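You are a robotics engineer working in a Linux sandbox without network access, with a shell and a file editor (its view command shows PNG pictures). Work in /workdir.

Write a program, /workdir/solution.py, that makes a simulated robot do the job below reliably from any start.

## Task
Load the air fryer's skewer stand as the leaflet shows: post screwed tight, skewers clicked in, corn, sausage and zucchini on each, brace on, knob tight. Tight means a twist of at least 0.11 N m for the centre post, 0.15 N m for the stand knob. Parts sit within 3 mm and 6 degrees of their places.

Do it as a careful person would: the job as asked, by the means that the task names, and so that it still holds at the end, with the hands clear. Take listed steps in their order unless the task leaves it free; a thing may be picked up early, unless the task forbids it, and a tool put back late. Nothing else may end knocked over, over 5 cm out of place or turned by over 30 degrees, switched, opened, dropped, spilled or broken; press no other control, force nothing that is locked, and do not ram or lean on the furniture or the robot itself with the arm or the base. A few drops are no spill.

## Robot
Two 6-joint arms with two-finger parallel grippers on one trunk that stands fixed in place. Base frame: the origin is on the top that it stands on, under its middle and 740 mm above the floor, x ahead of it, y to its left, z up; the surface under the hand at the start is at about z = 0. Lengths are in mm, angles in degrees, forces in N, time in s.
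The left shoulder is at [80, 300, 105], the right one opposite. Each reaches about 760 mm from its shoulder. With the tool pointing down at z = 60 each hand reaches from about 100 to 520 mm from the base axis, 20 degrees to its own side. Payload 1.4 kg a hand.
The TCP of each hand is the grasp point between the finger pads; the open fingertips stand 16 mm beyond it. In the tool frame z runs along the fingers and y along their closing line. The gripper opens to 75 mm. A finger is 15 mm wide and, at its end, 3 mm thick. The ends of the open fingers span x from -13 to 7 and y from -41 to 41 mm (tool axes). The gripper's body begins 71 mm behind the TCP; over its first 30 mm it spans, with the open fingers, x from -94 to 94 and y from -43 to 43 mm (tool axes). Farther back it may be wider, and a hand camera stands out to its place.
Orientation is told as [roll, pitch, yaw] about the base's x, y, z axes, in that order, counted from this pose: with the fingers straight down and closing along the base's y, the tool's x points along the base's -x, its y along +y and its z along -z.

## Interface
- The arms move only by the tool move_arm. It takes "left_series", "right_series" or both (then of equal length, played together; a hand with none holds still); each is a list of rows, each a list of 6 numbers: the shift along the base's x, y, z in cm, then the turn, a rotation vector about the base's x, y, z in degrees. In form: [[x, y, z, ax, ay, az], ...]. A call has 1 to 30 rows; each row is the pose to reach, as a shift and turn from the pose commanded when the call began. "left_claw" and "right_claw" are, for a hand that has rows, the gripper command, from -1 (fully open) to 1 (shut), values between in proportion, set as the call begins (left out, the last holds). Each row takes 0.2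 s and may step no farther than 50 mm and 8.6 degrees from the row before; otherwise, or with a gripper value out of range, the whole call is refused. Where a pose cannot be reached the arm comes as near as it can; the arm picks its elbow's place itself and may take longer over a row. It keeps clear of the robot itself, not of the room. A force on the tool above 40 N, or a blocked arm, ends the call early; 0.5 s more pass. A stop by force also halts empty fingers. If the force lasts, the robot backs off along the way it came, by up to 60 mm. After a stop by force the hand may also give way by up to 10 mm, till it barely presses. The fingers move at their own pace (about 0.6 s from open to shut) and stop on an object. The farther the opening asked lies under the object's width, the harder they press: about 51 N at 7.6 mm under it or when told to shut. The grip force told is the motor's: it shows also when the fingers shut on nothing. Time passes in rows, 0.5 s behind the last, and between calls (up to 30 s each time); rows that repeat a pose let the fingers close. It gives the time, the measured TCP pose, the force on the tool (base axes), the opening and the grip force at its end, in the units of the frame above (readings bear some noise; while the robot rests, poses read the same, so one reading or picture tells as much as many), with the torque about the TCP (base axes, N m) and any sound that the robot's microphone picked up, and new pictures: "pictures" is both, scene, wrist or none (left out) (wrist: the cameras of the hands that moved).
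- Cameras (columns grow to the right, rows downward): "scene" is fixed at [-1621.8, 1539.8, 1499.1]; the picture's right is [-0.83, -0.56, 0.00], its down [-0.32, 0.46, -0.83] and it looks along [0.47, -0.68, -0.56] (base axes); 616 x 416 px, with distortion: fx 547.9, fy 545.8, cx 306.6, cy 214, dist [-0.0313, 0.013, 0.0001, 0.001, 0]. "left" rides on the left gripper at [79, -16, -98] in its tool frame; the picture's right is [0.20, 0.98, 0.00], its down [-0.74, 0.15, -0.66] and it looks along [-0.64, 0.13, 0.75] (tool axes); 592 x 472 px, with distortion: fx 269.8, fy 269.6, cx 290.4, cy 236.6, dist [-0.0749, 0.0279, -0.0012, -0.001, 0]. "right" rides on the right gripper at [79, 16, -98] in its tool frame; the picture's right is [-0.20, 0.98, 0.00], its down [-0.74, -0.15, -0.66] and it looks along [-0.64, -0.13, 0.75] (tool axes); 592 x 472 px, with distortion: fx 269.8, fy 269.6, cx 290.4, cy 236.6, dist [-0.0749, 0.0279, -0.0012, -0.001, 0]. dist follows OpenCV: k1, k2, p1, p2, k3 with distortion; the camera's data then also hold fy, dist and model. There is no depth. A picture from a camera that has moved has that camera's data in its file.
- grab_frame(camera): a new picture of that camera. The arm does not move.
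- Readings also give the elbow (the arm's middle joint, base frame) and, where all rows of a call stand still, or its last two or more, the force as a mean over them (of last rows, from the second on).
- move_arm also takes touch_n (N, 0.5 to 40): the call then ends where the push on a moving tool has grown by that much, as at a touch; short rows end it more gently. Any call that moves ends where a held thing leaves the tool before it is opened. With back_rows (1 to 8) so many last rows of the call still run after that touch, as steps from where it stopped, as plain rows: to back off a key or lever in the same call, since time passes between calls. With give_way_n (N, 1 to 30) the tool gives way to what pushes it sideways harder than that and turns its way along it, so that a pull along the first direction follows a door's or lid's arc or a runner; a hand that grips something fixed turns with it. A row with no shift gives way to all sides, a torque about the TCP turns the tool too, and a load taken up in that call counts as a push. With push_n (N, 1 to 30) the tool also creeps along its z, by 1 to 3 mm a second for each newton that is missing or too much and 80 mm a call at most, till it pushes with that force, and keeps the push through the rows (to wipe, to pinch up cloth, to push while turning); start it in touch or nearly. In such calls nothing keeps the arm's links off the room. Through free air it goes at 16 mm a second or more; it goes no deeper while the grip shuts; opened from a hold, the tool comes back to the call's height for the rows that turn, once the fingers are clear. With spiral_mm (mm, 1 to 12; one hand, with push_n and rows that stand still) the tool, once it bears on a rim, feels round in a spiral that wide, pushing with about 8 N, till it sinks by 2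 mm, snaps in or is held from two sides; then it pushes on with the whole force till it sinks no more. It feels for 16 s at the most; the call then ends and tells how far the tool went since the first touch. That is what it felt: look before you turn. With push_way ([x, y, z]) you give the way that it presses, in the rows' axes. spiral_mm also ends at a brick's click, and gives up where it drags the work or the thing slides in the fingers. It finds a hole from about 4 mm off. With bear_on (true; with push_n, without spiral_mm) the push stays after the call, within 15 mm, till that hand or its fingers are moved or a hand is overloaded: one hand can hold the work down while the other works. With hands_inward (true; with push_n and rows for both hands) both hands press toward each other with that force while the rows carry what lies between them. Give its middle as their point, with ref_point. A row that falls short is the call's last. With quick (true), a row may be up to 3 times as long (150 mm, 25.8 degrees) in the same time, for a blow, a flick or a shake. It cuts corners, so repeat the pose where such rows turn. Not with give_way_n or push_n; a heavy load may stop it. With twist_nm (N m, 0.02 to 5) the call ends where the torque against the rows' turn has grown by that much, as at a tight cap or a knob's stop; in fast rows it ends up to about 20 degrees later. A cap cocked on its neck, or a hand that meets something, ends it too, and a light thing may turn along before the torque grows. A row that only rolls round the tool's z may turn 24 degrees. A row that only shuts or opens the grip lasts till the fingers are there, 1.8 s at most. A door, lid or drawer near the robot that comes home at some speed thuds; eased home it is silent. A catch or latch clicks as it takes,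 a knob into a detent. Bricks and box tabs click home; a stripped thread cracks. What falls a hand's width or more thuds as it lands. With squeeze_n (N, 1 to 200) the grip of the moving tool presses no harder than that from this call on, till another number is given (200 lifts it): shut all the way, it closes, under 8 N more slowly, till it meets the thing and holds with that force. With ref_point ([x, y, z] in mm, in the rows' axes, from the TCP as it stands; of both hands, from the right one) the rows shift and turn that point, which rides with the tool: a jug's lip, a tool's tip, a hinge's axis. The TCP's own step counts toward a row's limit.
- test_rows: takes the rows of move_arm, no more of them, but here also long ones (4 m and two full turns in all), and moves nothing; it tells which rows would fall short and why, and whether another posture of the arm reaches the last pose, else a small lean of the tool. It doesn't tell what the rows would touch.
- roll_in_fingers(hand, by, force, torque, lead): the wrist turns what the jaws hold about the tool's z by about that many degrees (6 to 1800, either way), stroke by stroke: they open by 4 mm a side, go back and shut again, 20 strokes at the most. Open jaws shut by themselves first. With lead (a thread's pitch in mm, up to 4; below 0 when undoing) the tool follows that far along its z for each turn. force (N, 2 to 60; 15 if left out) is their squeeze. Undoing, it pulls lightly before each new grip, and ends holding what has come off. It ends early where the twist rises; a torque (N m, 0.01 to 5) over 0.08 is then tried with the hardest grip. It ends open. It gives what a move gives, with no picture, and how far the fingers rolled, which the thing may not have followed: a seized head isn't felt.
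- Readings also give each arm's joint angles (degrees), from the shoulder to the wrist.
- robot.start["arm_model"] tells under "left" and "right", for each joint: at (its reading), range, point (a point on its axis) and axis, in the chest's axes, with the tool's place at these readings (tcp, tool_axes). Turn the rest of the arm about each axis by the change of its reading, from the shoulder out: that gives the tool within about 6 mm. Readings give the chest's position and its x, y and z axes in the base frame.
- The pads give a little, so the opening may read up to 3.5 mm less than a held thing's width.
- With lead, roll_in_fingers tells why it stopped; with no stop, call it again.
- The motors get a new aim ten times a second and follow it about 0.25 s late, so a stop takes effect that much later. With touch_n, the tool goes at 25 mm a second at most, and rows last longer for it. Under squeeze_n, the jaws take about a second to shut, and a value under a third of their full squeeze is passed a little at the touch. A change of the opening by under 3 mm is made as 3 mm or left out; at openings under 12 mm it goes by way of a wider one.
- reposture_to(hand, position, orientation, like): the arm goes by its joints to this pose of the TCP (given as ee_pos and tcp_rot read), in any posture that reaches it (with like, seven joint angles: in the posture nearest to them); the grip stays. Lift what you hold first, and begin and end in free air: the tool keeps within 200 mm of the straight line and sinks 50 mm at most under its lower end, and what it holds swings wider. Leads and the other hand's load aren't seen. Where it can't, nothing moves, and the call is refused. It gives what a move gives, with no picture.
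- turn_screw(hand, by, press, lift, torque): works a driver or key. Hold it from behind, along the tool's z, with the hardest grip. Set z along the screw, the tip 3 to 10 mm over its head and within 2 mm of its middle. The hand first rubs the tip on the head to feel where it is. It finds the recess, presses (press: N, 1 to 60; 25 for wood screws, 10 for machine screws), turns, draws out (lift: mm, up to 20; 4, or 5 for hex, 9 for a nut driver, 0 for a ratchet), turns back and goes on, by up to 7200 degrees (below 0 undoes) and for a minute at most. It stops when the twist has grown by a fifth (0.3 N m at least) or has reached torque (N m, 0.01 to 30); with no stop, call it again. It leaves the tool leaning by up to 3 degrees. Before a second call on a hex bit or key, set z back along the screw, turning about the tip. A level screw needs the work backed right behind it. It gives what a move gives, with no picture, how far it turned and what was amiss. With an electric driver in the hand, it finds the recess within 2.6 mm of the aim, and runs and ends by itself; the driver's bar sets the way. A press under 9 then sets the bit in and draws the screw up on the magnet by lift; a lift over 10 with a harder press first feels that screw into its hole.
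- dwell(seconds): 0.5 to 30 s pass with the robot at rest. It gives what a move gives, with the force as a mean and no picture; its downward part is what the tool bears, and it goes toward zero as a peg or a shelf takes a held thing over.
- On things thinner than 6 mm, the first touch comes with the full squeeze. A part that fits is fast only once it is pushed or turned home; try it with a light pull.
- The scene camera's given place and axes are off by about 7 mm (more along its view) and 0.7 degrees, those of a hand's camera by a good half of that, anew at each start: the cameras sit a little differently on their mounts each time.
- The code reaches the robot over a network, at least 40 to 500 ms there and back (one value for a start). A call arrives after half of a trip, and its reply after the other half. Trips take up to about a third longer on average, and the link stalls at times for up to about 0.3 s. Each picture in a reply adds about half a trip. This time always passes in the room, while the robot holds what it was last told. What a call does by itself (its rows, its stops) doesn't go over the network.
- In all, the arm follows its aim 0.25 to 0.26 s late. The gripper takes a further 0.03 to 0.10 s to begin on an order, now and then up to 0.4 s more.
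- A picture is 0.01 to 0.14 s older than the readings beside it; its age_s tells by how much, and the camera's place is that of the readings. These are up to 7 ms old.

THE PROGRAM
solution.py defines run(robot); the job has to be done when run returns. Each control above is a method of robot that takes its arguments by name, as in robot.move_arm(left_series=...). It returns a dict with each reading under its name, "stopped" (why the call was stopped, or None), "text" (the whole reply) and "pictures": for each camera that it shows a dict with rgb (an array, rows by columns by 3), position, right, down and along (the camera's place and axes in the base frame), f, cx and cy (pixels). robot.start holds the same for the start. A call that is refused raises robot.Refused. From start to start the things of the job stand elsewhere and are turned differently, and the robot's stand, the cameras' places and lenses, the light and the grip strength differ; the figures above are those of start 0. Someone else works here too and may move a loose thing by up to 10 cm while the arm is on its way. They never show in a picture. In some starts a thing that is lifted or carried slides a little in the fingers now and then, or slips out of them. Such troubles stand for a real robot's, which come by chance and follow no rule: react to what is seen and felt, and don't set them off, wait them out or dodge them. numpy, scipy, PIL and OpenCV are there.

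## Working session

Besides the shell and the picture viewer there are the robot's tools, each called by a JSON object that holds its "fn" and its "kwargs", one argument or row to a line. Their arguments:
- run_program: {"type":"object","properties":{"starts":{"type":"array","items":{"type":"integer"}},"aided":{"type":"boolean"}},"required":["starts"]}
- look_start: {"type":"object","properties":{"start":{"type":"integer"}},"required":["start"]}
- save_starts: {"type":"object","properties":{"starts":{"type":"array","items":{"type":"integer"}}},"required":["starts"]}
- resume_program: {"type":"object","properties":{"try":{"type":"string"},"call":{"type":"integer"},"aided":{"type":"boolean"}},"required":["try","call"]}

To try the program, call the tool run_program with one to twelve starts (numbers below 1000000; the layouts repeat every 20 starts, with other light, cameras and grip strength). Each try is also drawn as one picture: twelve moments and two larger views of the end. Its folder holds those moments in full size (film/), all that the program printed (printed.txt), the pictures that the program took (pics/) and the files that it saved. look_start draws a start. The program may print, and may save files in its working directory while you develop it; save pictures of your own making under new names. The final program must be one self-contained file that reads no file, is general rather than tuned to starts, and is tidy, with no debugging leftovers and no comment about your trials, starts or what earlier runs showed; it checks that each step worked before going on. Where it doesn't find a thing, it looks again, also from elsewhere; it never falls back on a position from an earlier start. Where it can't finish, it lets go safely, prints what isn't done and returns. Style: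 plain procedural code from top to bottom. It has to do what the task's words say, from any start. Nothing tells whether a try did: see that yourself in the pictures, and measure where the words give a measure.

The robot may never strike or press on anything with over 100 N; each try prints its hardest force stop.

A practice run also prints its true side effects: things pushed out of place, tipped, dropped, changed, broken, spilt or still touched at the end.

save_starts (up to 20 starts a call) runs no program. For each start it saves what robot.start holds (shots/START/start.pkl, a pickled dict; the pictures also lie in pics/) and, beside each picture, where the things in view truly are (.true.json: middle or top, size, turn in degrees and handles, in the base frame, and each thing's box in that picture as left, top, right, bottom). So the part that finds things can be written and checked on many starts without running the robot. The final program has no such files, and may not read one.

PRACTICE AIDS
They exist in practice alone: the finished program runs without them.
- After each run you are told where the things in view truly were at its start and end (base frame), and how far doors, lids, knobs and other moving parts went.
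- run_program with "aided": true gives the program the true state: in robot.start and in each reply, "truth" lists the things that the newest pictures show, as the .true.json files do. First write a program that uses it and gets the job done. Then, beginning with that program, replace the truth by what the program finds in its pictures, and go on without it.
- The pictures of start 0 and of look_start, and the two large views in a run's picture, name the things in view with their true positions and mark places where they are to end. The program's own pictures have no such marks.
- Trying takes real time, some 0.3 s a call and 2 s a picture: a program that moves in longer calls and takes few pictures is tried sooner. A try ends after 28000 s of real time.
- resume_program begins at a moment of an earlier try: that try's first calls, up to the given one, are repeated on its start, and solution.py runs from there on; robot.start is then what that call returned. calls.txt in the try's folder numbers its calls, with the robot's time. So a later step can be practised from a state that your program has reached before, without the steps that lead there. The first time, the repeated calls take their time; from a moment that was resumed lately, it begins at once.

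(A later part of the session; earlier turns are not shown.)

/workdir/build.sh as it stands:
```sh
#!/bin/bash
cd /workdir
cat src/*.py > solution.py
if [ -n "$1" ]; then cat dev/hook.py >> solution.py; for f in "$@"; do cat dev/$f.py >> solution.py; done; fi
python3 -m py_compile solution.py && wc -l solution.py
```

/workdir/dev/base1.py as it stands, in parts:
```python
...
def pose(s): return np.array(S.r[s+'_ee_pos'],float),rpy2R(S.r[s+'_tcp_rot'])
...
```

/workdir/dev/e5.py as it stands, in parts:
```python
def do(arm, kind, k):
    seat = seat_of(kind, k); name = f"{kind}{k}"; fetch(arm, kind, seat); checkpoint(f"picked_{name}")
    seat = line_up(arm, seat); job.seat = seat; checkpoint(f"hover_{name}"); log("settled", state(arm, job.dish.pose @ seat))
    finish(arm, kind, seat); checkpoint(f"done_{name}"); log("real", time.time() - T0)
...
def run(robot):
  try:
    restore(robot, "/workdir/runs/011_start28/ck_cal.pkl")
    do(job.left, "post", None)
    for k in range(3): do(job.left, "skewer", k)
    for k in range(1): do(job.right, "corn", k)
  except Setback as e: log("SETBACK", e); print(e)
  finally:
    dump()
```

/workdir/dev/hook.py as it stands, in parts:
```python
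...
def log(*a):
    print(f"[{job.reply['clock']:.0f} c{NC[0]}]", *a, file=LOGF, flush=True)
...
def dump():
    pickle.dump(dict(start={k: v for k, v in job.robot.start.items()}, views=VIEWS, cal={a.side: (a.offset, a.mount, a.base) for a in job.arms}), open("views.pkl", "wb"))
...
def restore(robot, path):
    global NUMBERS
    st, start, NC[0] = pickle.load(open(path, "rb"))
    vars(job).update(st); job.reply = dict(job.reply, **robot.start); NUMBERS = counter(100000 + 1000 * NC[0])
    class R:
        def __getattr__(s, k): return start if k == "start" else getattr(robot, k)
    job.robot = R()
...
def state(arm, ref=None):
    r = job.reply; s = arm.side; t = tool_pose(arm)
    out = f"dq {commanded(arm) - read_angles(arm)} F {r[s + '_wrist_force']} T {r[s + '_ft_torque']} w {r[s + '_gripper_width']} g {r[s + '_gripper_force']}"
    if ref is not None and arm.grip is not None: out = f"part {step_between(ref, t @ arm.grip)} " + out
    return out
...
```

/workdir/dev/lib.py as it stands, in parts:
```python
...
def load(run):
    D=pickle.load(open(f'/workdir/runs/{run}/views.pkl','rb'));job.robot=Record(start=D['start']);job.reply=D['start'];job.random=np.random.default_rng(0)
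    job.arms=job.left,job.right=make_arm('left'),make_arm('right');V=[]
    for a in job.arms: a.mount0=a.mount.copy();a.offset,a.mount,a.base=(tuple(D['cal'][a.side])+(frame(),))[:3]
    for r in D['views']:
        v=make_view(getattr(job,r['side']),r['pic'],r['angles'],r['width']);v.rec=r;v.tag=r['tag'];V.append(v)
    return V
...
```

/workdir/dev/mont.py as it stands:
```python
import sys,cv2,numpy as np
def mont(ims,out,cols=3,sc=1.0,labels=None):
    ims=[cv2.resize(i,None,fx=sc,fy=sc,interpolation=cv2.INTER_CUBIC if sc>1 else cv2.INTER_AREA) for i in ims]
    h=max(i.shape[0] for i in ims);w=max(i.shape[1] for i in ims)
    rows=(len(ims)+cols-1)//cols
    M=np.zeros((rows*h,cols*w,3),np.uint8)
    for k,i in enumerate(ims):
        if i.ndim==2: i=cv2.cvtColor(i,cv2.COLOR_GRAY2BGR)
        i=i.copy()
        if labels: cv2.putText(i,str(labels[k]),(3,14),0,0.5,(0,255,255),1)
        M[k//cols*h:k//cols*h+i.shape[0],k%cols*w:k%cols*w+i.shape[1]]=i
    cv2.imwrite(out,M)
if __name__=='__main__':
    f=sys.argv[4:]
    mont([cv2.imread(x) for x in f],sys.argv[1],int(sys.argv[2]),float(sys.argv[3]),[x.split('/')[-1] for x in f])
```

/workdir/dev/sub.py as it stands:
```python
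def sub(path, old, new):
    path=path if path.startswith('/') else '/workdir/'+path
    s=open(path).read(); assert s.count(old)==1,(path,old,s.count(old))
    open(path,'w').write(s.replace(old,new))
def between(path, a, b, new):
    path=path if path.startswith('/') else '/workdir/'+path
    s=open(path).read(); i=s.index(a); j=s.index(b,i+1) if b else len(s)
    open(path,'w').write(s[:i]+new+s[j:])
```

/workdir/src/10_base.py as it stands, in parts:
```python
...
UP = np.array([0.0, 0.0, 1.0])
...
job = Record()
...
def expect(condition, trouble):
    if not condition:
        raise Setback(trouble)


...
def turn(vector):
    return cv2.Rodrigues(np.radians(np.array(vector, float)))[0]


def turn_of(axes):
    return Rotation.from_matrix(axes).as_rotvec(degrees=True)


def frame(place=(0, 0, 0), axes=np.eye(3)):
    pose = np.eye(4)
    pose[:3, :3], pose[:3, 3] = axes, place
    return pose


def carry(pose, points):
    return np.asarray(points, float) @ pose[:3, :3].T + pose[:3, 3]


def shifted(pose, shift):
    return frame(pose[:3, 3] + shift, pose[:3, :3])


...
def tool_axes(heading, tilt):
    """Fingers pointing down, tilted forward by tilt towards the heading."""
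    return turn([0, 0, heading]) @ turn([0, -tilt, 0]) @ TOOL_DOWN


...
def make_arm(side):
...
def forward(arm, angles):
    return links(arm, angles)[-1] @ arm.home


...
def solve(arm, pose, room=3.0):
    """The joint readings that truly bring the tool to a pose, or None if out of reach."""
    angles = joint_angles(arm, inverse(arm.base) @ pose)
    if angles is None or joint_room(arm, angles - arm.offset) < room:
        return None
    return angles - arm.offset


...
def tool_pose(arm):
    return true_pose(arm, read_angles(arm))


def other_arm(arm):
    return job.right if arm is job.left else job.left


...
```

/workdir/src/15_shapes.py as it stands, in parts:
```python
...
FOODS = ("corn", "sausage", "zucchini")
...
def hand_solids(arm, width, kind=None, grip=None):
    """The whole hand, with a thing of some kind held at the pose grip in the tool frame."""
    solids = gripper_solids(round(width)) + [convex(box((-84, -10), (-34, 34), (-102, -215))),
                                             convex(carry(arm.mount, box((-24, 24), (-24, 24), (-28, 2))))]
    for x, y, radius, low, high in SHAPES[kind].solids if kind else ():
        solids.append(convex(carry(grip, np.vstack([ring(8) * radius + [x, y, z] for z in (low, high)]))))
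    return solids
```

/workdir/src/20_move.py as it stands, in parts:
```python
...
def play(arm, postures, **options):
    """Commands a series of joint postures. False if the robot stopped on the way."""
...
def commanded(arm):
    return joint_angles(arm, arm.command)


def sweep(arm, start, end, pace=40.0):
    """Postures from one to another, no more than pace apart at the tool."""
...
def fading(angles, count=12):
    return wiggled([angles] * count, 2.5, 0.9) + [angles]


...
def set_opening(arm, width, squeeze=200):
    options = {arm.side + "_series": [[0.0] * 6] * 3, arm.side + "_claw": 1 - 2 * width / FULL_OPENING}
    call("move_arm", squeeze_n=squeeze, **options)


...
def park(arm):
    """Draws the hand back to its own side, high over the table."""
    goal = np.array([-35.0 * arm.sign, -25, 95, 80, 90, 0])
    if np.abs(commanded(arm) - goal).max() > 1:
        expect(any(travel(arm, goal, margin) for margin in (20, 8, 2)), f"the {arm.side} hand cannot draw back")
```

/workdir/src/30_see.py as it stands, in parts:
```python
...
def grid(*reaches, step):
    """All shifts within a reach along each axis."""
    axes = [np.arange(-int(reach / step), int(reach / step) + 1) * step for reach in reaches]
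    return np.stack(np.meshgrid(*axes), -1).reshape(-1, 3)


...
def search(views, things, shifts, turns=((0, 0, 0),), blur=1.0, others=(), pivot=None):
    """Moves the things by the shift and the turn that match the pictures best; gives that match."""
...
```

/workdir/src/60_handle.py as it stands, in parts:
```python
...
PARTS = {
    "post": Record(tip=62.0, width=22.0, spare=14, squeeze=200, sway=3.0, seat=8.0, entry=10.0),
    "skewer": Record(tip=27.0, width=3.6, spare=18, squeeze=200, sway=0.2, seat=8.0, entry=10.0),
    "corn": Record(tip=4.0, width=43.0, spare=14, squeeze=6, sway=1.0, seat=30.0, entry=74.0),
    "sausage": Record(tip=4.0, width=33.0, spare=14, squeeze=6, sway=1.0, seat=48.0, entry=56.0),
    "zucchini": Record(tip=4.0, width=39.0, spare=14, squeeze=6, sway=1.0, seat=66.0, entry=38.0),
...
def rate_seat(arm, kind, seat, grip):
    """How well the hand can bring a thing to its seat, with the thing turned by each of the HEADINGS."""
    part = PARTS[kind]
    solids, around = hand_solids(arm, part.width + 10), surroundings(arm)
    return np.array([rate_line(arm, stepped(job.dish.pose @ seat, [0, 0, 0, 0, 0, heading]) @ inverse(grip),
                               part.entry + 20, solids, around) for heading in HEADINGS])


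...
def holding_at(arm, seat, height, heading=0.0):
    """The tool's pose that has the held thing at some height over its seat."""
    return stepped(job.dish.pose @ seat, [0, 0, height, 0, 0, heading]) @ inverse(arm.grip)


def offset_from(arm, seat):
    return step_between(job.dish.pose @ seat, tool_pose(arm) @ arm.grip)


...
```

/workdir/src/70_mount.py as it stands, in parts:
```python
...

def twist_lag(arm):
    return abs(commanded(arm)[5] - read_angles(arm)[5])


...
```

View /tmp/m.png

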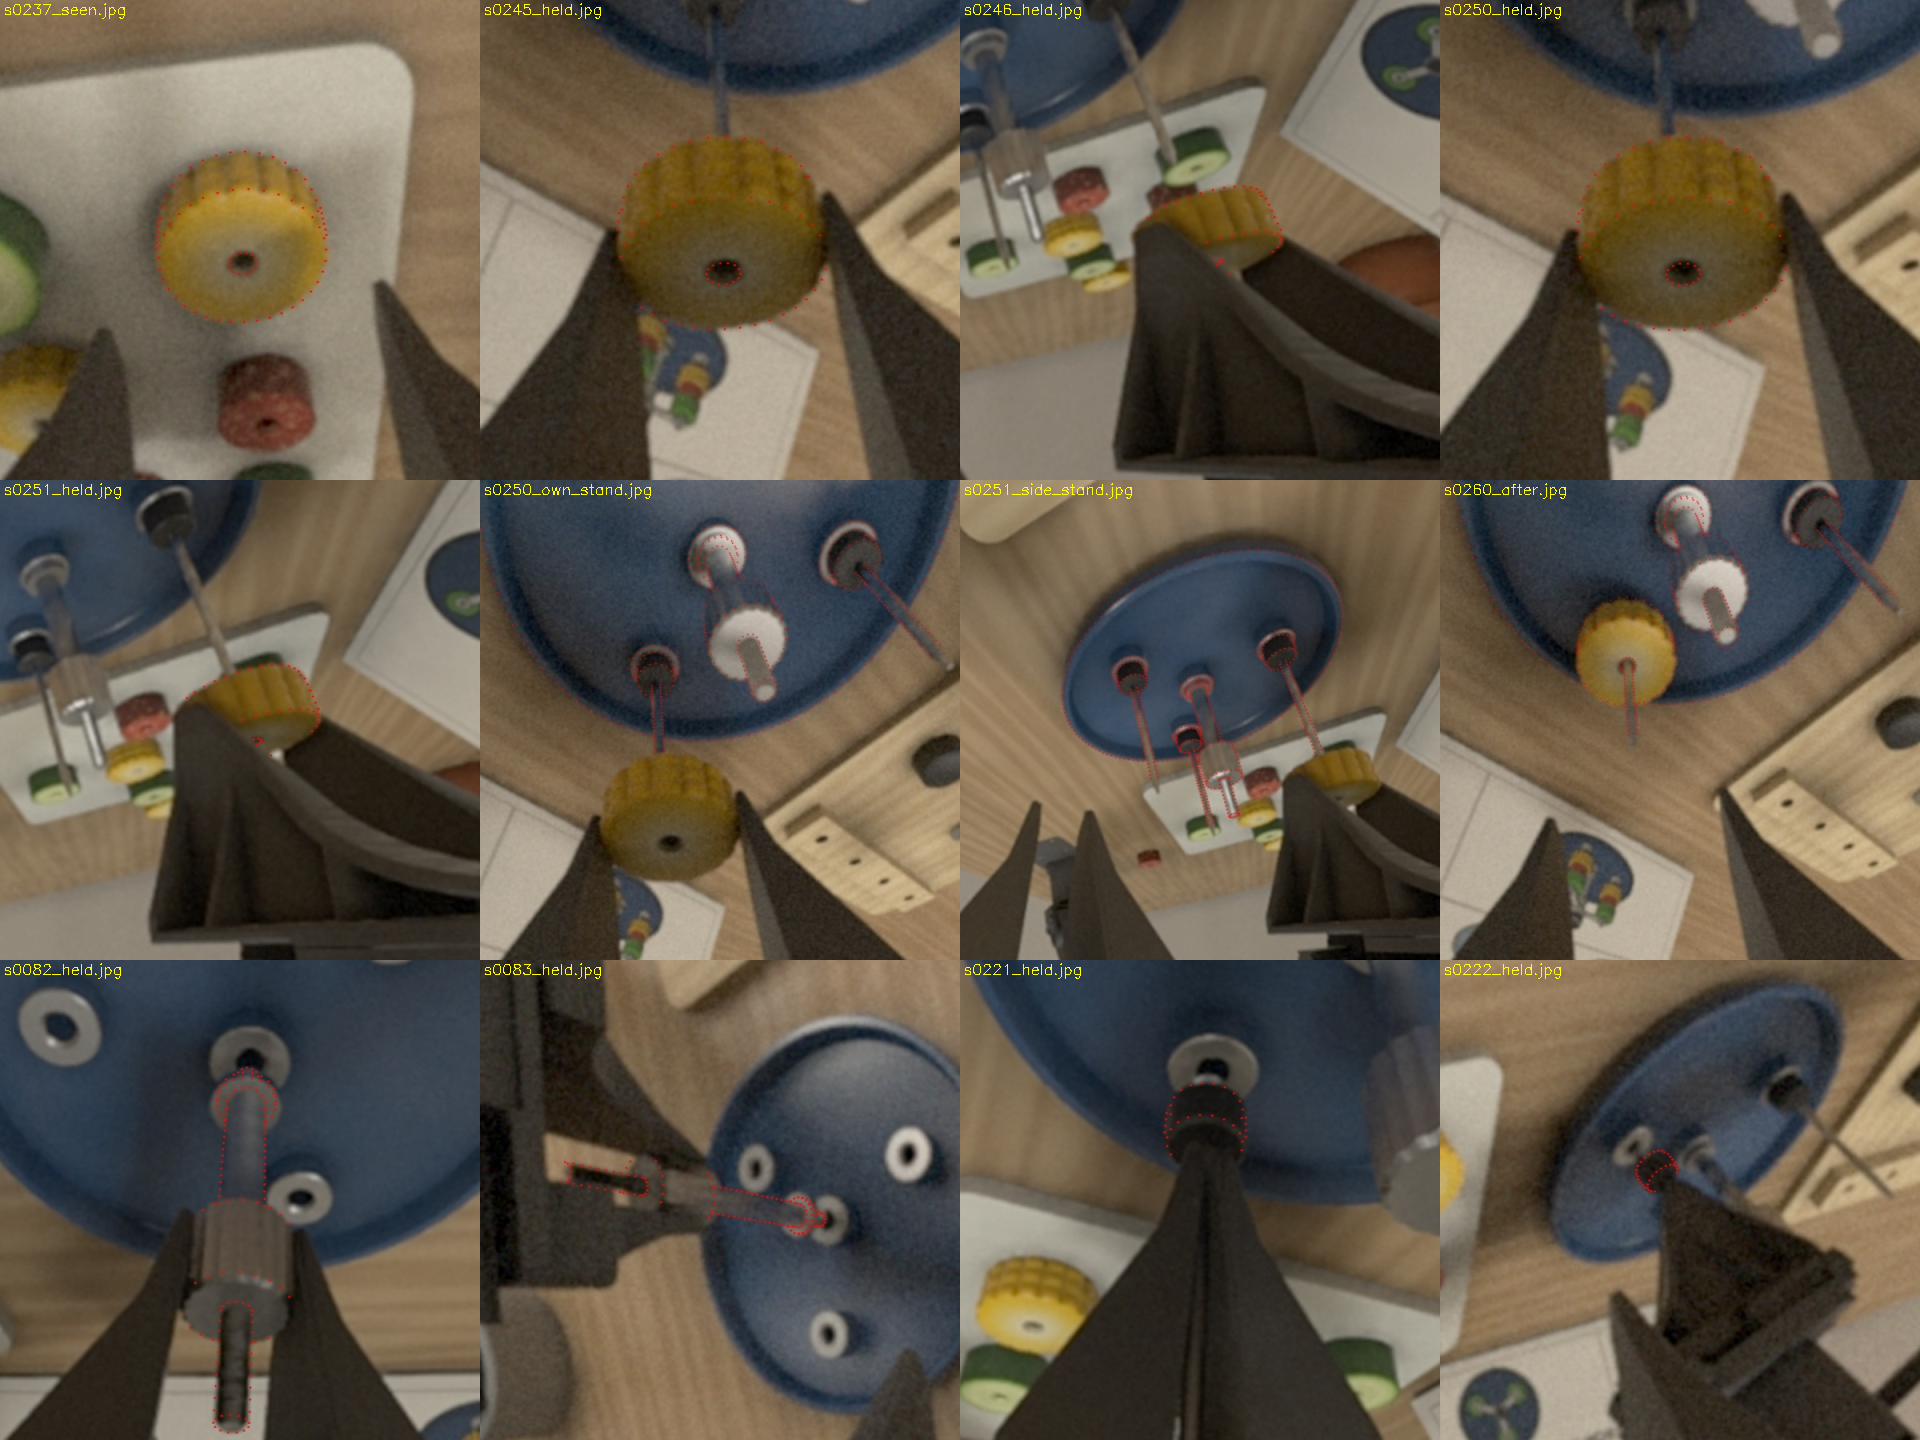

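```bash
cd /workdir; python3 - <<'E'
exec(open('/workdir/dev/sub.py').read())
p='src/60_handle.py'
s=open(p).read().replace('sway=1.0','sway=0.4');open(p,'w').write(s)
p='src/70_mount.py'
between(p,'def twist_lag',None,'''def twist(arm):
    """The torque of the wrist's last joint against a clockwise turn, with its friction of up to 0.08 N m."""
    return -tool_pose(arm)[:3, 2] @ job.reply[arm.side + "_ft_torque"]


def swing(arm, seat, start, end, height, pace):
    """Postures that turn the hand about the seat's axis from one heading to another."""
    headings = np.linspace(start, end, 2 + int(abs(end - start) / pace))[1:]
    postures = [solve(arm, holding_at(arm, seat, height, heading), 0.5) for heading in headings]
    expect(all(angles is not None for angles in postures), f"the {arm.side} arm cannot turn that far")
    return postures


def tighten(arm, seat, height, last):
    """Turns on in small steps; true once the twist is well above what is asked."""
    heading, firm = offset_from(arm, seat)[5], 0
    for heading in np.arange(heading - 3, max(heading - 24, last), -2.0):
        play(arm, swing(arm, seat, heading, heading, height - 6, 2))
        log("more", round(twist(arm), 2), offset_from(arm, seat), state(arm))
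        firm = firm + 1 if twist(arm) > 0.27 else 0
        if twist(arm) > 0.37 or firm == 4:
            return True
    return False


def screw(arm, seat):
    """Turns the held thing clockwise, stroke by stroke, until the wrist feels it tight."""
    park(other_arm(arm))
    free = rate_seat(arm, arm.held.kind, seat, arm.grip) > 0
    first, last = 10.0 * np.argmin([*free[1:5], False]), -10.0 * np.argmin([*free[:-12:-1], False])
    heading, turned, top = 0.0, 0.0, offset_from(arm, seat)[2]
    log("strokes", first, last)
    while turned < 12 * 360:
        height = max(top - turned / 360, 0)
        met = not play(arm, swing(arm, seat, heading, last, height - 6, 6), twist_nm=0.12) or twist(arm) > 0.22
        log("turn", met, round(turned), round(twist(arm), 2), offset_from(arm, seat), state(arm))
        tight = met and tighten(arm, seat, height, last)
        turned, heading = turned + max(heading - offset_from(arm, seat)[5], 10), offset_from(arm, seat)[5]
        if tight or heading < last + 30:
            play(arm, swing(arm, seat, heading, heading, height, 6))
            if tight:
                return True
            set_opening(arm, PARTS[arm.held.kind].width + 10)
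            back = swing(arm, seat, heading, first, height, 7)
            play(arm, back + fading(back[-1], 4))
            set_opening(arm, 0)
            heading = first
    return False
''')
between('dev/e5.py','    restore(robot','  except','''    restore(robot, "/workdir/runs/012_start28/ck_done_corn0.pkl")
    for kind in FOODS:
        for k in range(kind == "corn", 3): do(job.right, kind, k)
    do(job.left, "brace", None)
    do(job.left, "knob", None)
''')
E
./build.sh x e5
```

```text
1358 solution.py
```

{"fn": "resume_program", "kwargs": {
  "try": "012_start28",
  "call": 260,
  "aided": true
}}

```text
start 28: the program ran to its end; ended at 858 s after 62 calls; force stops 0; side effects: none; picture: runs/013_start28/film.png
truly, at the start (base frame, mm): drip dish middle [295.0, -15.0, 9.0], turned -79.0 degrees; corn wheel middle [258.0, -189.0, 19.0], turned -84.0 degrees; corn wheel middle [340.0, -410.0, 9.0], turned 11.0 degrees; corn wheel middle [316.0, -260.0, 19.0], turned 83.0 degrees; sausage piece middle [327.0, -188.0, 19.0], turned 53.0 degrees; sausage piece middle [388.0, -248.0, 19.0], turned 10.0 degrees; zucchini round middle [255.0, -261.0, 19.0], turned -70.0 degrees; zucchini round middle [327.0, -331.0, 19.0], turned 113.0 degrees; zucchini round middle [394.0, -189.0, 19.0], turned 172.0 degrees; three-armed brace middle [262.0, 296.0, 16.0], turned -6.0 degrees; centre post middle [370.0, 159.0, 66.0], turned -90.0 degrees; skewer middle [370.0, 291.0, 61.0], turned -90.0 degrees; skewer middle [370.0, 247.0, 61.0], turned -90.0 degrees; skewer middle [370.0, 203.0, 61.0], turned -90.0 degrees; vegetable board middle [325.0, -260.0, 5.0], turned -90.0 degrees; skewer board middle [320.0, 225.0, 12.0], turned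 -90.0 degrees
truly, at the end (base frame, mm): drip dish middle [296.0, -15.0, 9.0], turned -79.0 degrees; corn wheel middle [348.0, -5.0, 39.0], turned -41.0 degrees; corn wheel middle [262.0, 25.0, 39.0], turned -110.0 degrees; corn wheel middle [279.0, -63.0, 39.0], turned 165.0 degrees; sausage piece middle [165.0, -347.0, 9.0], turned 139.0 degrees; sausage piece middle [327.0, -188.0, 19.0], turned 53.0 degrees; sausage piece middle [388.0, -248.0, 19.0], turned 10.0 degrees; zucchini round middle [255.0, -261.0, 19.0], turned -70.0 degrees; zucchini round middle [327.0, -331.0, 19.0], turned 113.0 degrees; zucchini round middle [394.0, -189.0, 19.0], turned 172.0 degrees; three-armed brace middle [262.0, 296.0, 16.0], turned -6.0 degrees; centre post middle [296.0, -15.0, 61.0], turned -102.0 degrees; skewer middle [347.0, -5.0, 56.0], turned -156.0 degrees; skewer middle [262.0, 24.0, 56.0], turned -31.0 degrees; skewer middle [278.0, -64.0, 56.0], turned -169.0 degrees; stand knob middle [285.0, 163.0, 19.0], turned 90.0 degrees
the hand bumped beside the sausage
```

```bash
cd /workdir; cut -c1-330 runs/013_start28/log.txt | sed 's/truth \[29[56].0, -15.0, 9.0\].*//'
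```

```text
[690 c261] plan corn 14.660043114181018 tilt 19.99999999999997
[699 c265] seen corn 0.48 [ 324.26 -424.36    0.98] lean 0.2 h 99.9 truth [340.0, -410.0, 9.0] z 0.0 tilt 0 yaw 11.0
[712 c270] picked dq [-0.03 -0.54 -0.22  0.39 -0.22 -0.33] F [0.2, -0.4, -0.3] T [-0.04, -0.02, 0.01] w 43.5 g 7.1
[712 c270] CHECKPOINT picked_corn1 call 270
[728 c274] own stand dish 0.72 [287.13 -18.75   0.43] lean 0.2 h 10.1 
[728 c275] side stand dish 0.72 [287.09 -20.23  -0.04] lean 0.2 h 9.2 
[728 c275] held corn 0.5 [263.66  13.19 129.04] lean 1.0 h -20.6 truth [271.0, 18.0, 137.0] z 127.0 tilt 1 yaw -110.0
[728 c275] offset [11.99 -3.6  98.52 -1.1  -0.36 -0.67] change [-6.17  2.44  5.57  0.44 -0.62 -0.26]
[740 c279] own stand dish 0.75 [287.42 -19.39   0.32] lean 0.3 h 9.8 
[740 c280] side stand dish 0.78 [287.11 -20.22   0.  ] lean 0.1 h 9.1 
[740 c280] held corn 0.53 [253.73  20.8  110.62] lean 0.1 h -19.7 truth [261.0, 25.0, 118.0] z 109.0 tilt 0 yaw -109.0
[740 c280] offset [-0.72  0.56 80.07 -0.36 -0.21  0.49] change [ 1.05  0.09 -0.16  0.15 -0.25  0.33]
[751 c283] CHECKPOINT hover_corn1 call 283
[751 c283] settled part [-0.04  0.61 79.59 -0.03 -0.05  0.09] dq [-0.02 -0.05  0.04  0.   -0.02  0.01] F [-0.1, -1.7, -1.3] T [0.01, -0.03, 0.04] w 43.5 g 6.7
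[756 c284] enter [ 0.94  0.14 66.71  0.36  0.07 -0.25] dq [ 0.22  0.28 -0.04  0.1   0.15 -0.06] F [-0.9, -2.7, -0.7] T [-0.01, -0.01, 0.03] w 43.5 g 6.9
[762 c286] down [ 1.6   0.25  1.11  0.36 -0.18 -0.38] dq [ 0.2   0.59  0.57 -0.71 -0.11 -0.19] F [-0.2, 0.7, 0.8] T [0.02, -0.06, -0.03] w 43.5 g 6.9
[764 c287] released dq [ 0.19  0.6   0.54 -0.68 -0.11 -0.2 ] F [-1.3, -0.7, 0.8] T [0.01, -0.02, -0.01] w 53.4 g 0.1
[768 c289] after dish 0.7 [288.5  -19.95   0.11] lean 0.4 h 9.5 
[768 c289] truth [262.0, 25.0, 39.0] z 30.0 tilt 0 yaw -110.0
[768 c289] CHECKPOINT done_corn1 call 289
[768 c289] real 897.7002670764923
[772 c290] plan corn 15.250143336208463 tilt 19.99999999999997
[780 c293] seen corn 0.73 [ 307.39 -271.77   10.35] lean 0.2 h 171.9 truth [316.0, -260.0, 19.0] z 10.0 tilt 0 yaw 83.0
[796 c299] picked dq [ 0.15 -1.01  0.33  0.22 -0.06  0.22] F [1.2, 0.3, -1.3] T [0.0, -0.01, 0.01] w 43.2 g 10.5
[796 c299] CHECKPOINT picked_corn2 call 299
[805 c302] own stand dish 0.73 [288.76 -19.99   1.1 ] lean 0.2 h 9.9 
[805 c303] side stand dish 0.78 [287.27 -19.45   1.12] lean 0.3 h 9.3 
[805 c303] held corn 0.63 [271.65 -74.53 126.05] lean 0.7 h -101.3 truth [279.0, -70.0, 134.0] z 124.0 tilt 1 yaw 170.0
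[805 c303] offset [ 5.1   1.75 95.12  0.29  0.49 -1.15] change [-2.74  0.88  2.21  0.03  0.28 -0.41]
[813 c306] own stand dish 0.72 [289.63 -20.63   1.02] lean 0.2 h 9.7 
[813 c307] side stand dish 0.79 [287.18 -19.35   1.02] lean 0.4 h 9.2 
[813 c307] held corn 0.67 [270.33 -69.36 110.48] lean 0.3 h -100.2 truth [277.0, -64.0, 118.0] z 109.0 tilt 0 yaw 171.0
[813 c307] offset [-0.27 -1.21 79.68 -0.13  0.06  0.08] change [ 0.15 -0.9   0.12  0.06  0.05  0.09]
[825 c310] CHECKPOINT hover_corn2 call 310
[825 c310] settled part [-0.38  0.44 80.79  0.14  0.14 -0.19] dq [-0.    0.02  0.02  0.01 -0.03 -0.05] F [0.6, -0.1, 0.5] T [-0.02, 0.0, -0.03] w 42.8 g 8.0
[829 c311] enter [ 0.59 -0.18 64.89  0.39  0.21  0.05] dq [-0.1   0.51 -0.59  0.48 -0.22  0.02] F [-1.5, -1.9, -0.5] T [-0.02, 0.0, 0.02] w 42.8 g 7.6
[836 c313] down [-0.06  0.73  0.81  0.35  0.05 -0.46] dq [-0.06  0.53  0.79 -1.08 -0.43 -0.4 ] F [-1.7, -0.9, 1.7] T [0.01, -0.01, 0.0] w 42.8 g 7.6
[838 c314] released dq [-0.1   0.46  0.84 -1.09 -0.43 -0.16] F [-1.0, -0.1, 1.4] T [-0.06, 0.07, 0.0] w 52.8 g 0.1
[841 c316] after dish 0.69 [290.42 -21.55   1.95] lean 0.3 h 9.8 
[841 c316] truth [279.0, -63.0, 39.0] z 30.0 tilt 0 yaw 165.0
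[841 c316] CHECKPOINT done_corn2 call 316
[841 c316] real 1003.8948044776917
[846 c317] plan sausage 4.74045171823648 tilt 9.999999999999972
[856 c321] seen sausage 0.52 [ 150.3  -355.06    0.05] lean 0.0 h -132.1 truth [165.0, -347.0, 9.0] z 0.0 tilt 0 yaw 139.0
[858 c322]   !! move_arm None {'right hand out of reach, approached as far as the arm can': "row 4 (row 4: the arm would meet the robot's body; short by 6.0 mm and 1.0 degrees)"} []
[858 c322] SETBACK the hand bumped beside the sausage
```

```bash
cd /workdir; cat > dev/e6.py <<'E'
def run(robot):
    job.robot, job.reply, job.random = robot, robot.start, np.random.default_rng(0)
    job.arms = job.left, job.right = make_arm("left"), make_arm("right")
    for arm in job.arms: play(arm, sweep(arm, commanded(arm), np.array([-35.0 * arm.sign, -25, 95, 80, 90, 0]), 30))
    out = []; arm = job.right; R = job.random
    while len(out) < 700:
        r = R.uniform(50, 210); b = R.uniform(-75, 100)
        if len(out) > 550: r = R.uniform(150, 400); b = R.uniform(50, 120)
        p = arm.points[0] * [1, 1, 0] + turn([0, 0, b]) @ [r, 0, 0] + UP * R.uniform(10, 120)
        goal = frame(p, tool_axes(R.uniform(0, 360), R.uniform(-25, 35))); q = solve(arm, goal); q1 = solve(arm, shifted(goal, 60 * UP))
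        if q is None or q1 is None: continue
        q0 = commanded(arm); mid = q1.copy(); mid[1:4] = q0[1:4]
        Q = list(np.linspace(q0, mid, 9)[1:]) + list(np.linspace(mid, q1, 11)[1:]) + list(np.linspace(q1, q, 7)[1:])
        poses = [forward(arm, a) for a in Q]
        rows = [np.r_[(pose[:3, 3] - arm.command[:3, 3]) / 10, turn_of(pose[:3, :3] @ arm.command[:3, :3].T)].tolist() for pose in poses]
        try: r = robot.test_rows(right_series=rows)
        except robot.Refused as e: log("refused", e); continue
        out.append((Q, r["text"]))
        if len(out) < 8: log({k: v for k, v in r.items() if k != "pictures"})
    pickle.dump((out, dict(robot.start)), open("probe.pkl", "wb"))
E
./build.sh e6
```

```text
1327 solution.py
```

{"fn": "run_program", "kwargs": {
  "starts": [28],
  "aided": true
}}

```text
start 28: the program ran to its end; ended at 131 s after 702 calls; force stops 0; side effects: none; picture: runs/014_start28/film.png
truly, at the start (base frame, mm): drip dish middle [295.0, -15.0, 9.0], turned -79.0 degrees; corn wheel middle [258.0, -189.0, 19.0], turned -84.0 degrees; corn wheel middle [340.0, -410.0, 9.0], turned 11.0 degrees; corn wheel middle [316.0, -260.0, 19.0], turned 83.0 degrees; sausage piece middle [327.0, -188.0, 19.0], turned 53.0 degrees; sausage piece middle [388.0, -248.0, 19.0], turned 10.0 degrees; zucchini round middle [255.0, -261.0, 19.0], turned -70.0 degrees; zucchini round middle [327.0, -331.0, 19.0], turned 113.0 degrees; zucchini round middle [394.0, -189.0, 19.0], turned 172.0 degrees; three-armed brace middle [262.0, 296.0, 16.0], turned -6.0 degrees; centre post middle [370.0, 159.0, 66.0], turned -90.0 degrees; skewer middle [370.0, 291.0, 61.0], turned -90.0 degrees; skewer middle [370.0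, 247.0, 61.0], turned -90.0 degrees; skewer middle [370.0, 203.0, 61.0], turned -90.0 degrees; vegetable board middle [325.0, -260.0, 5.0], turned -90.0 degrees; skewer board middle [320.0, 225.0, 12.0], turned -90.0 degrees
truly, at the end (base frame, mm): drip dish middle [295.0, -15.0, 9.0], turned -79.0 degrees; corn wheel middle [258.0, -189.0, 19.0], turned -84.0 degrees; corn wheel middle [340.0, -410.0, 9.0], turned 11.0 degrees; corn wheel middle [316.0, -260.0, 19.0], turned 83.0 degrees; sausage piece middle [165.0, -347.0, 9.0], turned 139.0 degrees; sausage piece middle [327.0, -188.0, 19.0], turned 53.0 degrees; sausage piece middle [388.0, -248.0, 19.0], turned 10.0 degrees; zucchini round middle [255.0, -261.0, 19.0], turned -70.0 degrees; zucchini round middle [327.0, -331.0, 19.0], turned 113.0 degrees; zucchini round middle [394.0, -189.0, 19.0], turned 172.0 degrees; three-armed brace middle [262.0, 296.0, 16.0], turned -6.0 degrees; centre post middle [370.0, 159.0, 66.0], turned -90.0 degrees; skewer middle [370.0, 291.0, 61.0], turned -90.0 degrees; skewer middle [370.0, 247.0, 61.0], turned -90.0 degrees; skewer middle [370.0, 203.0, 61.0], turned -90.0 degrees; stand knob middle [285.0, 163.0, 19.0], turned 90.0 degrees
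```

```bash
cd /workdir; cut -c1-600 runs/014_start28/log.txt | head -12; python3 - <<'E'
import pickle,collections,re
out,st=pickle.load(open('/workdir/runs/014_start28/probe.pkl','rb'))
c=collections.Counter(re.sub(r'[-\d.]+','N',t)[:330] for Q,t in out)
for k,v in c.most_common(8): print(v,repr(k))
E
```

```text
[6 c2] {'stopped': None, 'text': "right hand would fall short: row 20, 21, 22, 23, 24 (row 20: the arm would meet the robot's body; short by 12.0 mm and 0.0 degrees; no clear posture reaches the last pose from here; it does with the tool turned by [9.0, 12.0, 4.0] degrees about the base axes)", 'right hand would fall short': "row 20, 21, 22, 23, 24 (row 20: the arm would meet the robot's body; short by 12.0 mm and 0.0 degrees; no clear posture reaches the last pose from here; it does with the tool turned by [9.0, 12.0, 4.0] degrees about the base axes)", 'truth': [{'name': 'drip dish', 'centre
[6 c2] {'stopped': None, 'text': 'every row is in reach', 'every row is in reach': '', 'truth': [{'name': 'drip dish', 'centre': [295.0, -15.0, 9.0], 'size': [180.0, 180.0, 18.0], 'yaw': -79.0, 'tilt': 0, 'foot_top_z': [0.0, 18.0]}, {'name': 'corn wheel', 'centre': [258.0, -189.0, 19.0], 'size': [44.0, 42.0, 18.0], 'yaw': -84.0, 'tilt': 0, 'foot_top_z': [10.0, 28.0]}, {'name': 'corn wheel', 'centre': [340.0, -410.0, 9.0], 'size': [44.0, 42.0, 18.0], 'yaw': 11.0, 'tilt': 0, 'foot_top_z': [0.0, 18.0]}, {'name': 'corn wheel', 'centre': [316.0, -260.0, 19.0], 'size': [44.0, 42.0, 18.0], 'yaw': 83.
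[6 c2] {'stopped': None, 'text': 'every row is in reach', 'every row is in reach': '', 'truth': [{'name': 'drip dish', 'centre': [295.0, -15.0, 9.0], 'size': [180.0, 180.0, 18.0], 'yaw': -79.0, 'tilt': 0, 'foot_top_z': [0.0, 18.0]}, {'name': 'corn wheel', 'centre': [258.0, -189.0, 19.0], 'size': [44.0, 42.0, 18.0], 'yaw': -84.0, 'tilt': 0, 'foot_top_z': [10.0, 28.0]}, {'name': 'corn wheel', 'centre': [340.0, -410.0, 9.0], 'size': [44.0, 42.0, 18.0], 'yaw': 11.0, 'tilt': 0, 'foot_top_z': [0.0, 18.0]}, {'name': 'corn wheel', 'centre': [316.0, -260.0, 19.0], 'size': [44.0, 42.0, 18.0], 'yaw': 83.
[6 c2] {'stopped': None, 'text': 'right hand would fall short: row 13, 14, 15, 16, 17, 18, 19, 20, 21, 22, 23, 24 (row 13: joint 4 at its end (1 is at the shoulder); short by 14.0 mm and 223.0 degrees; no clear posture reaches the last pose from here; it does with the tool turned by [8.0, 29.0, 3.0] degrees about the base axes)', 'right hand would fall short': 'row 13, 14, 15, 16, 17, 18, 19, 20, 21, 22, 23, 24 (row 13: joint 4 at its end (1 is at the shoulder); short by 14.0 mm and 223.0 degrees; no clear posture reaches the last pose from here; it does with the tool turned by [8.0, 29.0, 3.0
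[6 c2] {'stopped': None, 'text': "right hand would fall short: row 23, 24 (row 23: the arm would meet the robot's body; short by 6.0 mm and 0.0 degrees; no clear posture reaches the last pose from here; it does with the tool turned by [-29.0, 8.0, -3.0] degrees about the base axes)", 'right hand would fall short': "row 23, 24 (row 23: the arm would meet the robot's body; short by 6.0 mm and 0.0 degrees; no clear posture reaches the last pose from here; it does with the tool turned by [-29.0, 8.0, -3.0] degrees about the base axes)", 'truth': [{'name': 'drip dish', 'centre': [295.0, -15.0, 9.0]
[6 c2] {'stopped': None, 'text': 'every row is in reach', 'every row is in reach': '', 'truth': [{'name': 'drip dish', 'centre': [295.0, -15.0, 9.0], 'size': [180.0, 180.0, 18.0], 'yaw': -79.0, 'tilt': 0, 'foot_top_z': [0.0, 18.0]}, {'name': 'corn wheel', 'centre': [258.0, -189.0, 19.0], 'size': [44.0, 42.0, 18.0], 'yaw': -84.0, 'tilt': 0, 'foot_top_z': [10.0, 28.0]}, {'name': 'corn wheel', 'centre': [340.0, -410.0, 9.0], 'size': [44.0, 42.0, 18.0], 'yaw': 11.0, 'tilt': 0, 'foot_top_z': [0.0, 18.0]}, {'name': 'corn wheel', 'centre': [316.0, -260.0, 19.0], 'size': [44.0, 42.0, 18.0], 'yaw': 83.
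[6 c2] {'stopped': None, 'text': 'every row is in reach', 'every row is in reach': '', 'truth': [{'name': 'drip dish', 'centre': [295.0, -15.0, 9.0], 'size': [180.0, 180.0, 18.0], 'yaw': -79.0, 'tilt': 0, 'foot_top_z': [0.0, 18.0]}, {'name': 'corn wheel', 'centre': [258.0, -189.0, 19.0], 'size': [44.0, 42.0, 18.0], 'yaw': -84.0, 'tilt': 0, 'foot_top_z': [10.0, 28.0]}, {'name': 'corn wheel', 'centre': [340.0, -410.0, 9.0], 'size': [44.0, 42.0, 18.0], 'yaw': 11.0, 'tilt': 0, 'foot_top_z': [0.0, 18.0]}, {'name': 'corn wheel', 'centre': [316.0, -260.0, 19.0], 'size': [44.0, 42.0, 18.0], 'yaw': 83.
391 'every row is in reach'
34 "right hand would fall short: row N, N, N, N, N, N, N, N (row N: the arm would meet the robot's body; short by N mm and N degrees; no clear posture reaches the last pose from here)"
27 "right hand would fall short: row N, N, N, N, N, N, N (row N: the arm would meet the robot's body; short by N mm and N degrees; no clear posture reaches the last pose from here; it does with the tool turned by [N, N, N] degrees about the base axes)"
25 "right hand would fall short: row N, N, N, N, N, N, N (row N: the arm would meet the robot's body; short by N mm and N degrees; no clear posture reaches the last pose from here)"
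23 "right hand would fall short: row N, N (row N: the arm would meet the robot's body; short by N mm and N degrees; no clear posture reaches the last pose from here; it does with the tool turned by [N, N, N] degrees about the base axes)"
17 "right hand would fall short: row N (row N: the arm would meet the robot's body; short by N mm and N degrees; no clear posture reaches the last pose from here; it does with the tool turned by [N, N, N] degrees about the base axes)"
16 "right hand would fall short: row N, N, N, N, N, N (row N: the arm would meet the robot's body; short by N mm and N degrees; no clear posture reaches the last pose from here; it does with the tool turned by [N, N, N] degrees about the base axes)"
16 "right hand would fall short: row N, N, N, N (row N: the arm would meet the robot's body; short by N mm and N degrees; no clear posture reaches the last pose from here; it does with the tool turned by [N, N, N] degrees about the base axes)"
```

```bash
cd /workdir; cat > dev/u11.py <<'E'
exec(open('/workdir/dev/lib.py').read())
import re
out,st=pickle.load(open('/workdir/runs/014_start28/probe.pkl','rb'))
job.robot=Record(start=st);job.reply=st;arm=make_arm('right')
D=[]
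for Q,t in out:
    m=re.search(r"\(row (\d+): (.*?); short by ([\d.]+)",t)
    if not m: D+=[(q,0) for q in Q[17::3]]
    elif 'body' in m[2]:
        k=int(m[1])-1
        D.append((Q[k],1)); D.append((Q[k-1],0))
Y=np.array([y for q,y in D]);print(len(D),Y.sum())
solids=hand_solids(arm,75)
T=[forward(arm,q) for q,y in D]
base=arm.points[0]*[1,1,0];print(base)
def gaps(P,S):
    G=[]
    for t in T:
        l=carry(inverse(t),P);G.append([(l@s.faces[:,:3].T+s.faces[:,3]).max(1).min() for s in S])
    return np.array(G)
def best(g):
    th=np.arange(-30,120,1.);e=[((g<t)!=Y).sum() for t in th];k=np.argmin(e);return e[k],th[k],np.percentile(g[Y==1],[5,50,95,100]).round(),np.percentile(g[Y==0],[0,1,5]).round()
for top in (20,40,60,80,105,130,160,200):
    G=gaps(base+np.linspace([0,0,0],[0,0,top],9),solids)
    print(top,'all',best(G.min(1)),'nocam',best(G[:,:-1].min(1))[:2])
import itertools
for hx,hy,top,cx in itertools.product((20,35,50),(20,50,100),(20,70,120),(0,)):
    P=np.vstack([grid(hx,hy,0,step=5)[::3]+base+[cx,0,z] for z in np.linspace(0,top,4)])
    print(hx,hy,top,best(gaps(P,solids).min(1))[:2],end='; ')
F=np.array([t[:3,3] for t,y in zip(T,Y) if y]);print();print(np.percentile(F,[0,5,50,95,100],axis=0))
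E
python3 dev/u11.py
```

```text
1741 284
[  60. -300.    0.]
20 all (np.int64(275), np.float64(71.0), array([ 61.,  93., 255., 288.]), array([56., 64., 77.])) nocam (np.int64(273), np.float64(62.0))
40 all (np.int64(260), np.float64(60.0), array([ 54.,  82., 245., 282.]), array([37., 60., 68.])) nocam (np.int64(259), np.float64(64.0))
60 all (np.int64(258), np.float64(57.0), array([ 48.,  72., 236., 276.]), array([34., 53., 63.])) nocam (np.int64(239), np.float64(63.0))
80 all (np.int64(262), np.float64(50.0), array([ 42.,  63., 226., 271.]), array([30., 46., 58.])) nocam (np.int64(242), np.float64(59.0))
105 all (np.int64(250), np.float64(51.0), array([ 30.,  52., 216., 263.]), array([24., 35., 48.])) nocam (np.int64(242), np.float64(50.0))
130 all (np.int64(249), np.float64(37.0), array([ 20.,  45., 206., 256.]), array([16., 26., 39.])) nocam (np.int64(239), np.float64(42.0))
160 all (np.int64(269), np.float64(5.0), array([  4.,  38., 186., 247.]), array([ 1.,  9., 27.])) nocam (np.int64(242), np.float64(44.0))
200 all (np.int64(279), np.float64(-7.0), array([ -4.,  35., 163., 241.]), array([-12.,  -3.,  18.])) nocam (np.int64(256), np.float64(35.0))
20 20 20 (np.int64(280), np.float64(45.0)); 20 20 70 (np.int64(252), np.float64(45.0)); 20 20 120 (np.int64(245), np.float64(28.0)); 20 50 20 (np.int64(279), np.float64(37.0)); 20 50 70 (np.int64(260), np.float64(34.0)); 20 50 120 (np.int64(263), np.float64(8.0)); 20 100 20 (np.int64(282), np.float64(24.0)); 20 100 70 (np.int64(276), np.float64(6.0)); 20 100 120 (np.int64(278), np.float64(-2.0)); 35 20 20 (np.int64(283), np.float64(47.0)); 35 20 70 (np.int64(260), np.float64(31.0)); 35 20 120 (np.int64(233), np.float64(25.0)); 35 50 20 (np.int64(281), np.float64(37.0)); 35 50 70 (np.int64(254), np.float64(24.0)); 35 50 120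 (np.int64(255), np.float64(8.0)); 35 100 20 (np.int64(284), np.float64(-30.0)); 35 100 70 (np.int64(277), np.float64(2.0)); 35 100 120 (np.int64(275), np.float64(-5.0)); 50 20 20 (np.int64(282), np.float64(48.0)); 50 20 70 (np.int64(262), np.float64(28.0)); 50 20 120 (np.int64(242), np.float64(17.0)); 50 50 20 (np.int64(284), np.float64(-30.0)); 50 50 70 (np.int64(260), np.float64(19.0)); 50 50 120 (np.int64(257), np.float64(4.0)); 50 100 20 (np.int64(284), np.float64(-30.0)); 50 100 70 (np.int64(279), np.float64(-2.0)); 50 100 120 (np.int64(282), np.float64(-13.0)); 
[[ -76.39 -486.18   20.99]
 [ -37.21 -407.52   48.48]
 [ 114.59 -216.96   97.5 ]
 [ 187.45  -11.24  226.55]
 [ 240.65   88.61  283.1 ]]
```

```bash
cd /workdir && ls && ls src dev runs && wc -l src/*.py dev/*.py && cat build.sh
```

```text
__pycache__
build.sh
dev
pics
runs
shots
solution.py
src
start0
dev:
base1.py
cal.pkl
cal2.pkl
e1.py
e2.py
e3.py
e4.py
e5.py
e6.py
ex1.py
ex2.py
ex3.py
fing.py
hook.py
kin.py
lib.py
mont.py
plot.py
sub.py
t1.py
t2.py
t3.py
t4.py
t5.py
t6.py
t7.py
t8.py
t9.py
u1.py
u10.py
u11.py
u2.py
u3.py
u4.py
u5.py
u6.py
u7.py
u8.py
u9.py
vis0.py
x.py

runs:
002_start8
003_start0
003_start8
004_start11
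004_start3
004_start5
005_start22
006_start22
007_start28
008_start28
009_start28
010_start28
011_start28
012_start28
013_start28
014_start28

src:
10_base.py
15_shapes.py
20_move.py
30_see.py
40_calibrate.py
60_handle.py
70_mount.py
90_run.py
   206 src/10_base.py
   148 src/15_shapes.py
   168 src/20_move.py
   230 src/30_see.py
   165 src/40_calibrate.py
   197 src/60_handle.py
    88 src/70_mount.py
    17 src/90_run.py
    46 dev/base1.py
    31 dev/e1.py
    76 dev/e2.py
    24 dev/e3.py
    21 dev/e4.py
    22 dev/e5.py
    20 dev/e6.py
    24 dev/ex1.py
    36 dev/ex2.py
    33 dev/ex3.py
    48 dev/fing.py
    88 dev/hook.py
    35 dev/kin.py
    34 dev/lib.py
    15 dev/mont.py
    12 dev/plot.py
     8 dev/sub.py
    25 dev/t1.py
    22 dev/t2.py
    19 dev/t3.py
    77 dev/t4.py
    42 dev/t5.py
    27 dev/t6.py
    18 dev/t7.py
    23 dev/t8.py
    19 dev/t9.py
    20 dev/u1.py
    24 dev/u10.py
    30 dev/u11.py
    10 dev/u2.py
    56 dev/u3.py
    24 dev/u4.py
    10 dev/u5.py
     9 dev/u6.py
    23 dev/u7.py
    17 dev/u8.py
    31 dev/u9.py
    26 dev/vis0.py
    29 dev/x.py
  2373 total
#!/bin/bash
cd /workdir
cat src/*.py > solution.py
if [ -n "$1" ]; then cat dev/hook.py >> solution.py; for f in "$@"; do cat dev/$f.py >> solution.py; done; fi
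python3 -m py_compile solution.py && wc -l solution.py
```

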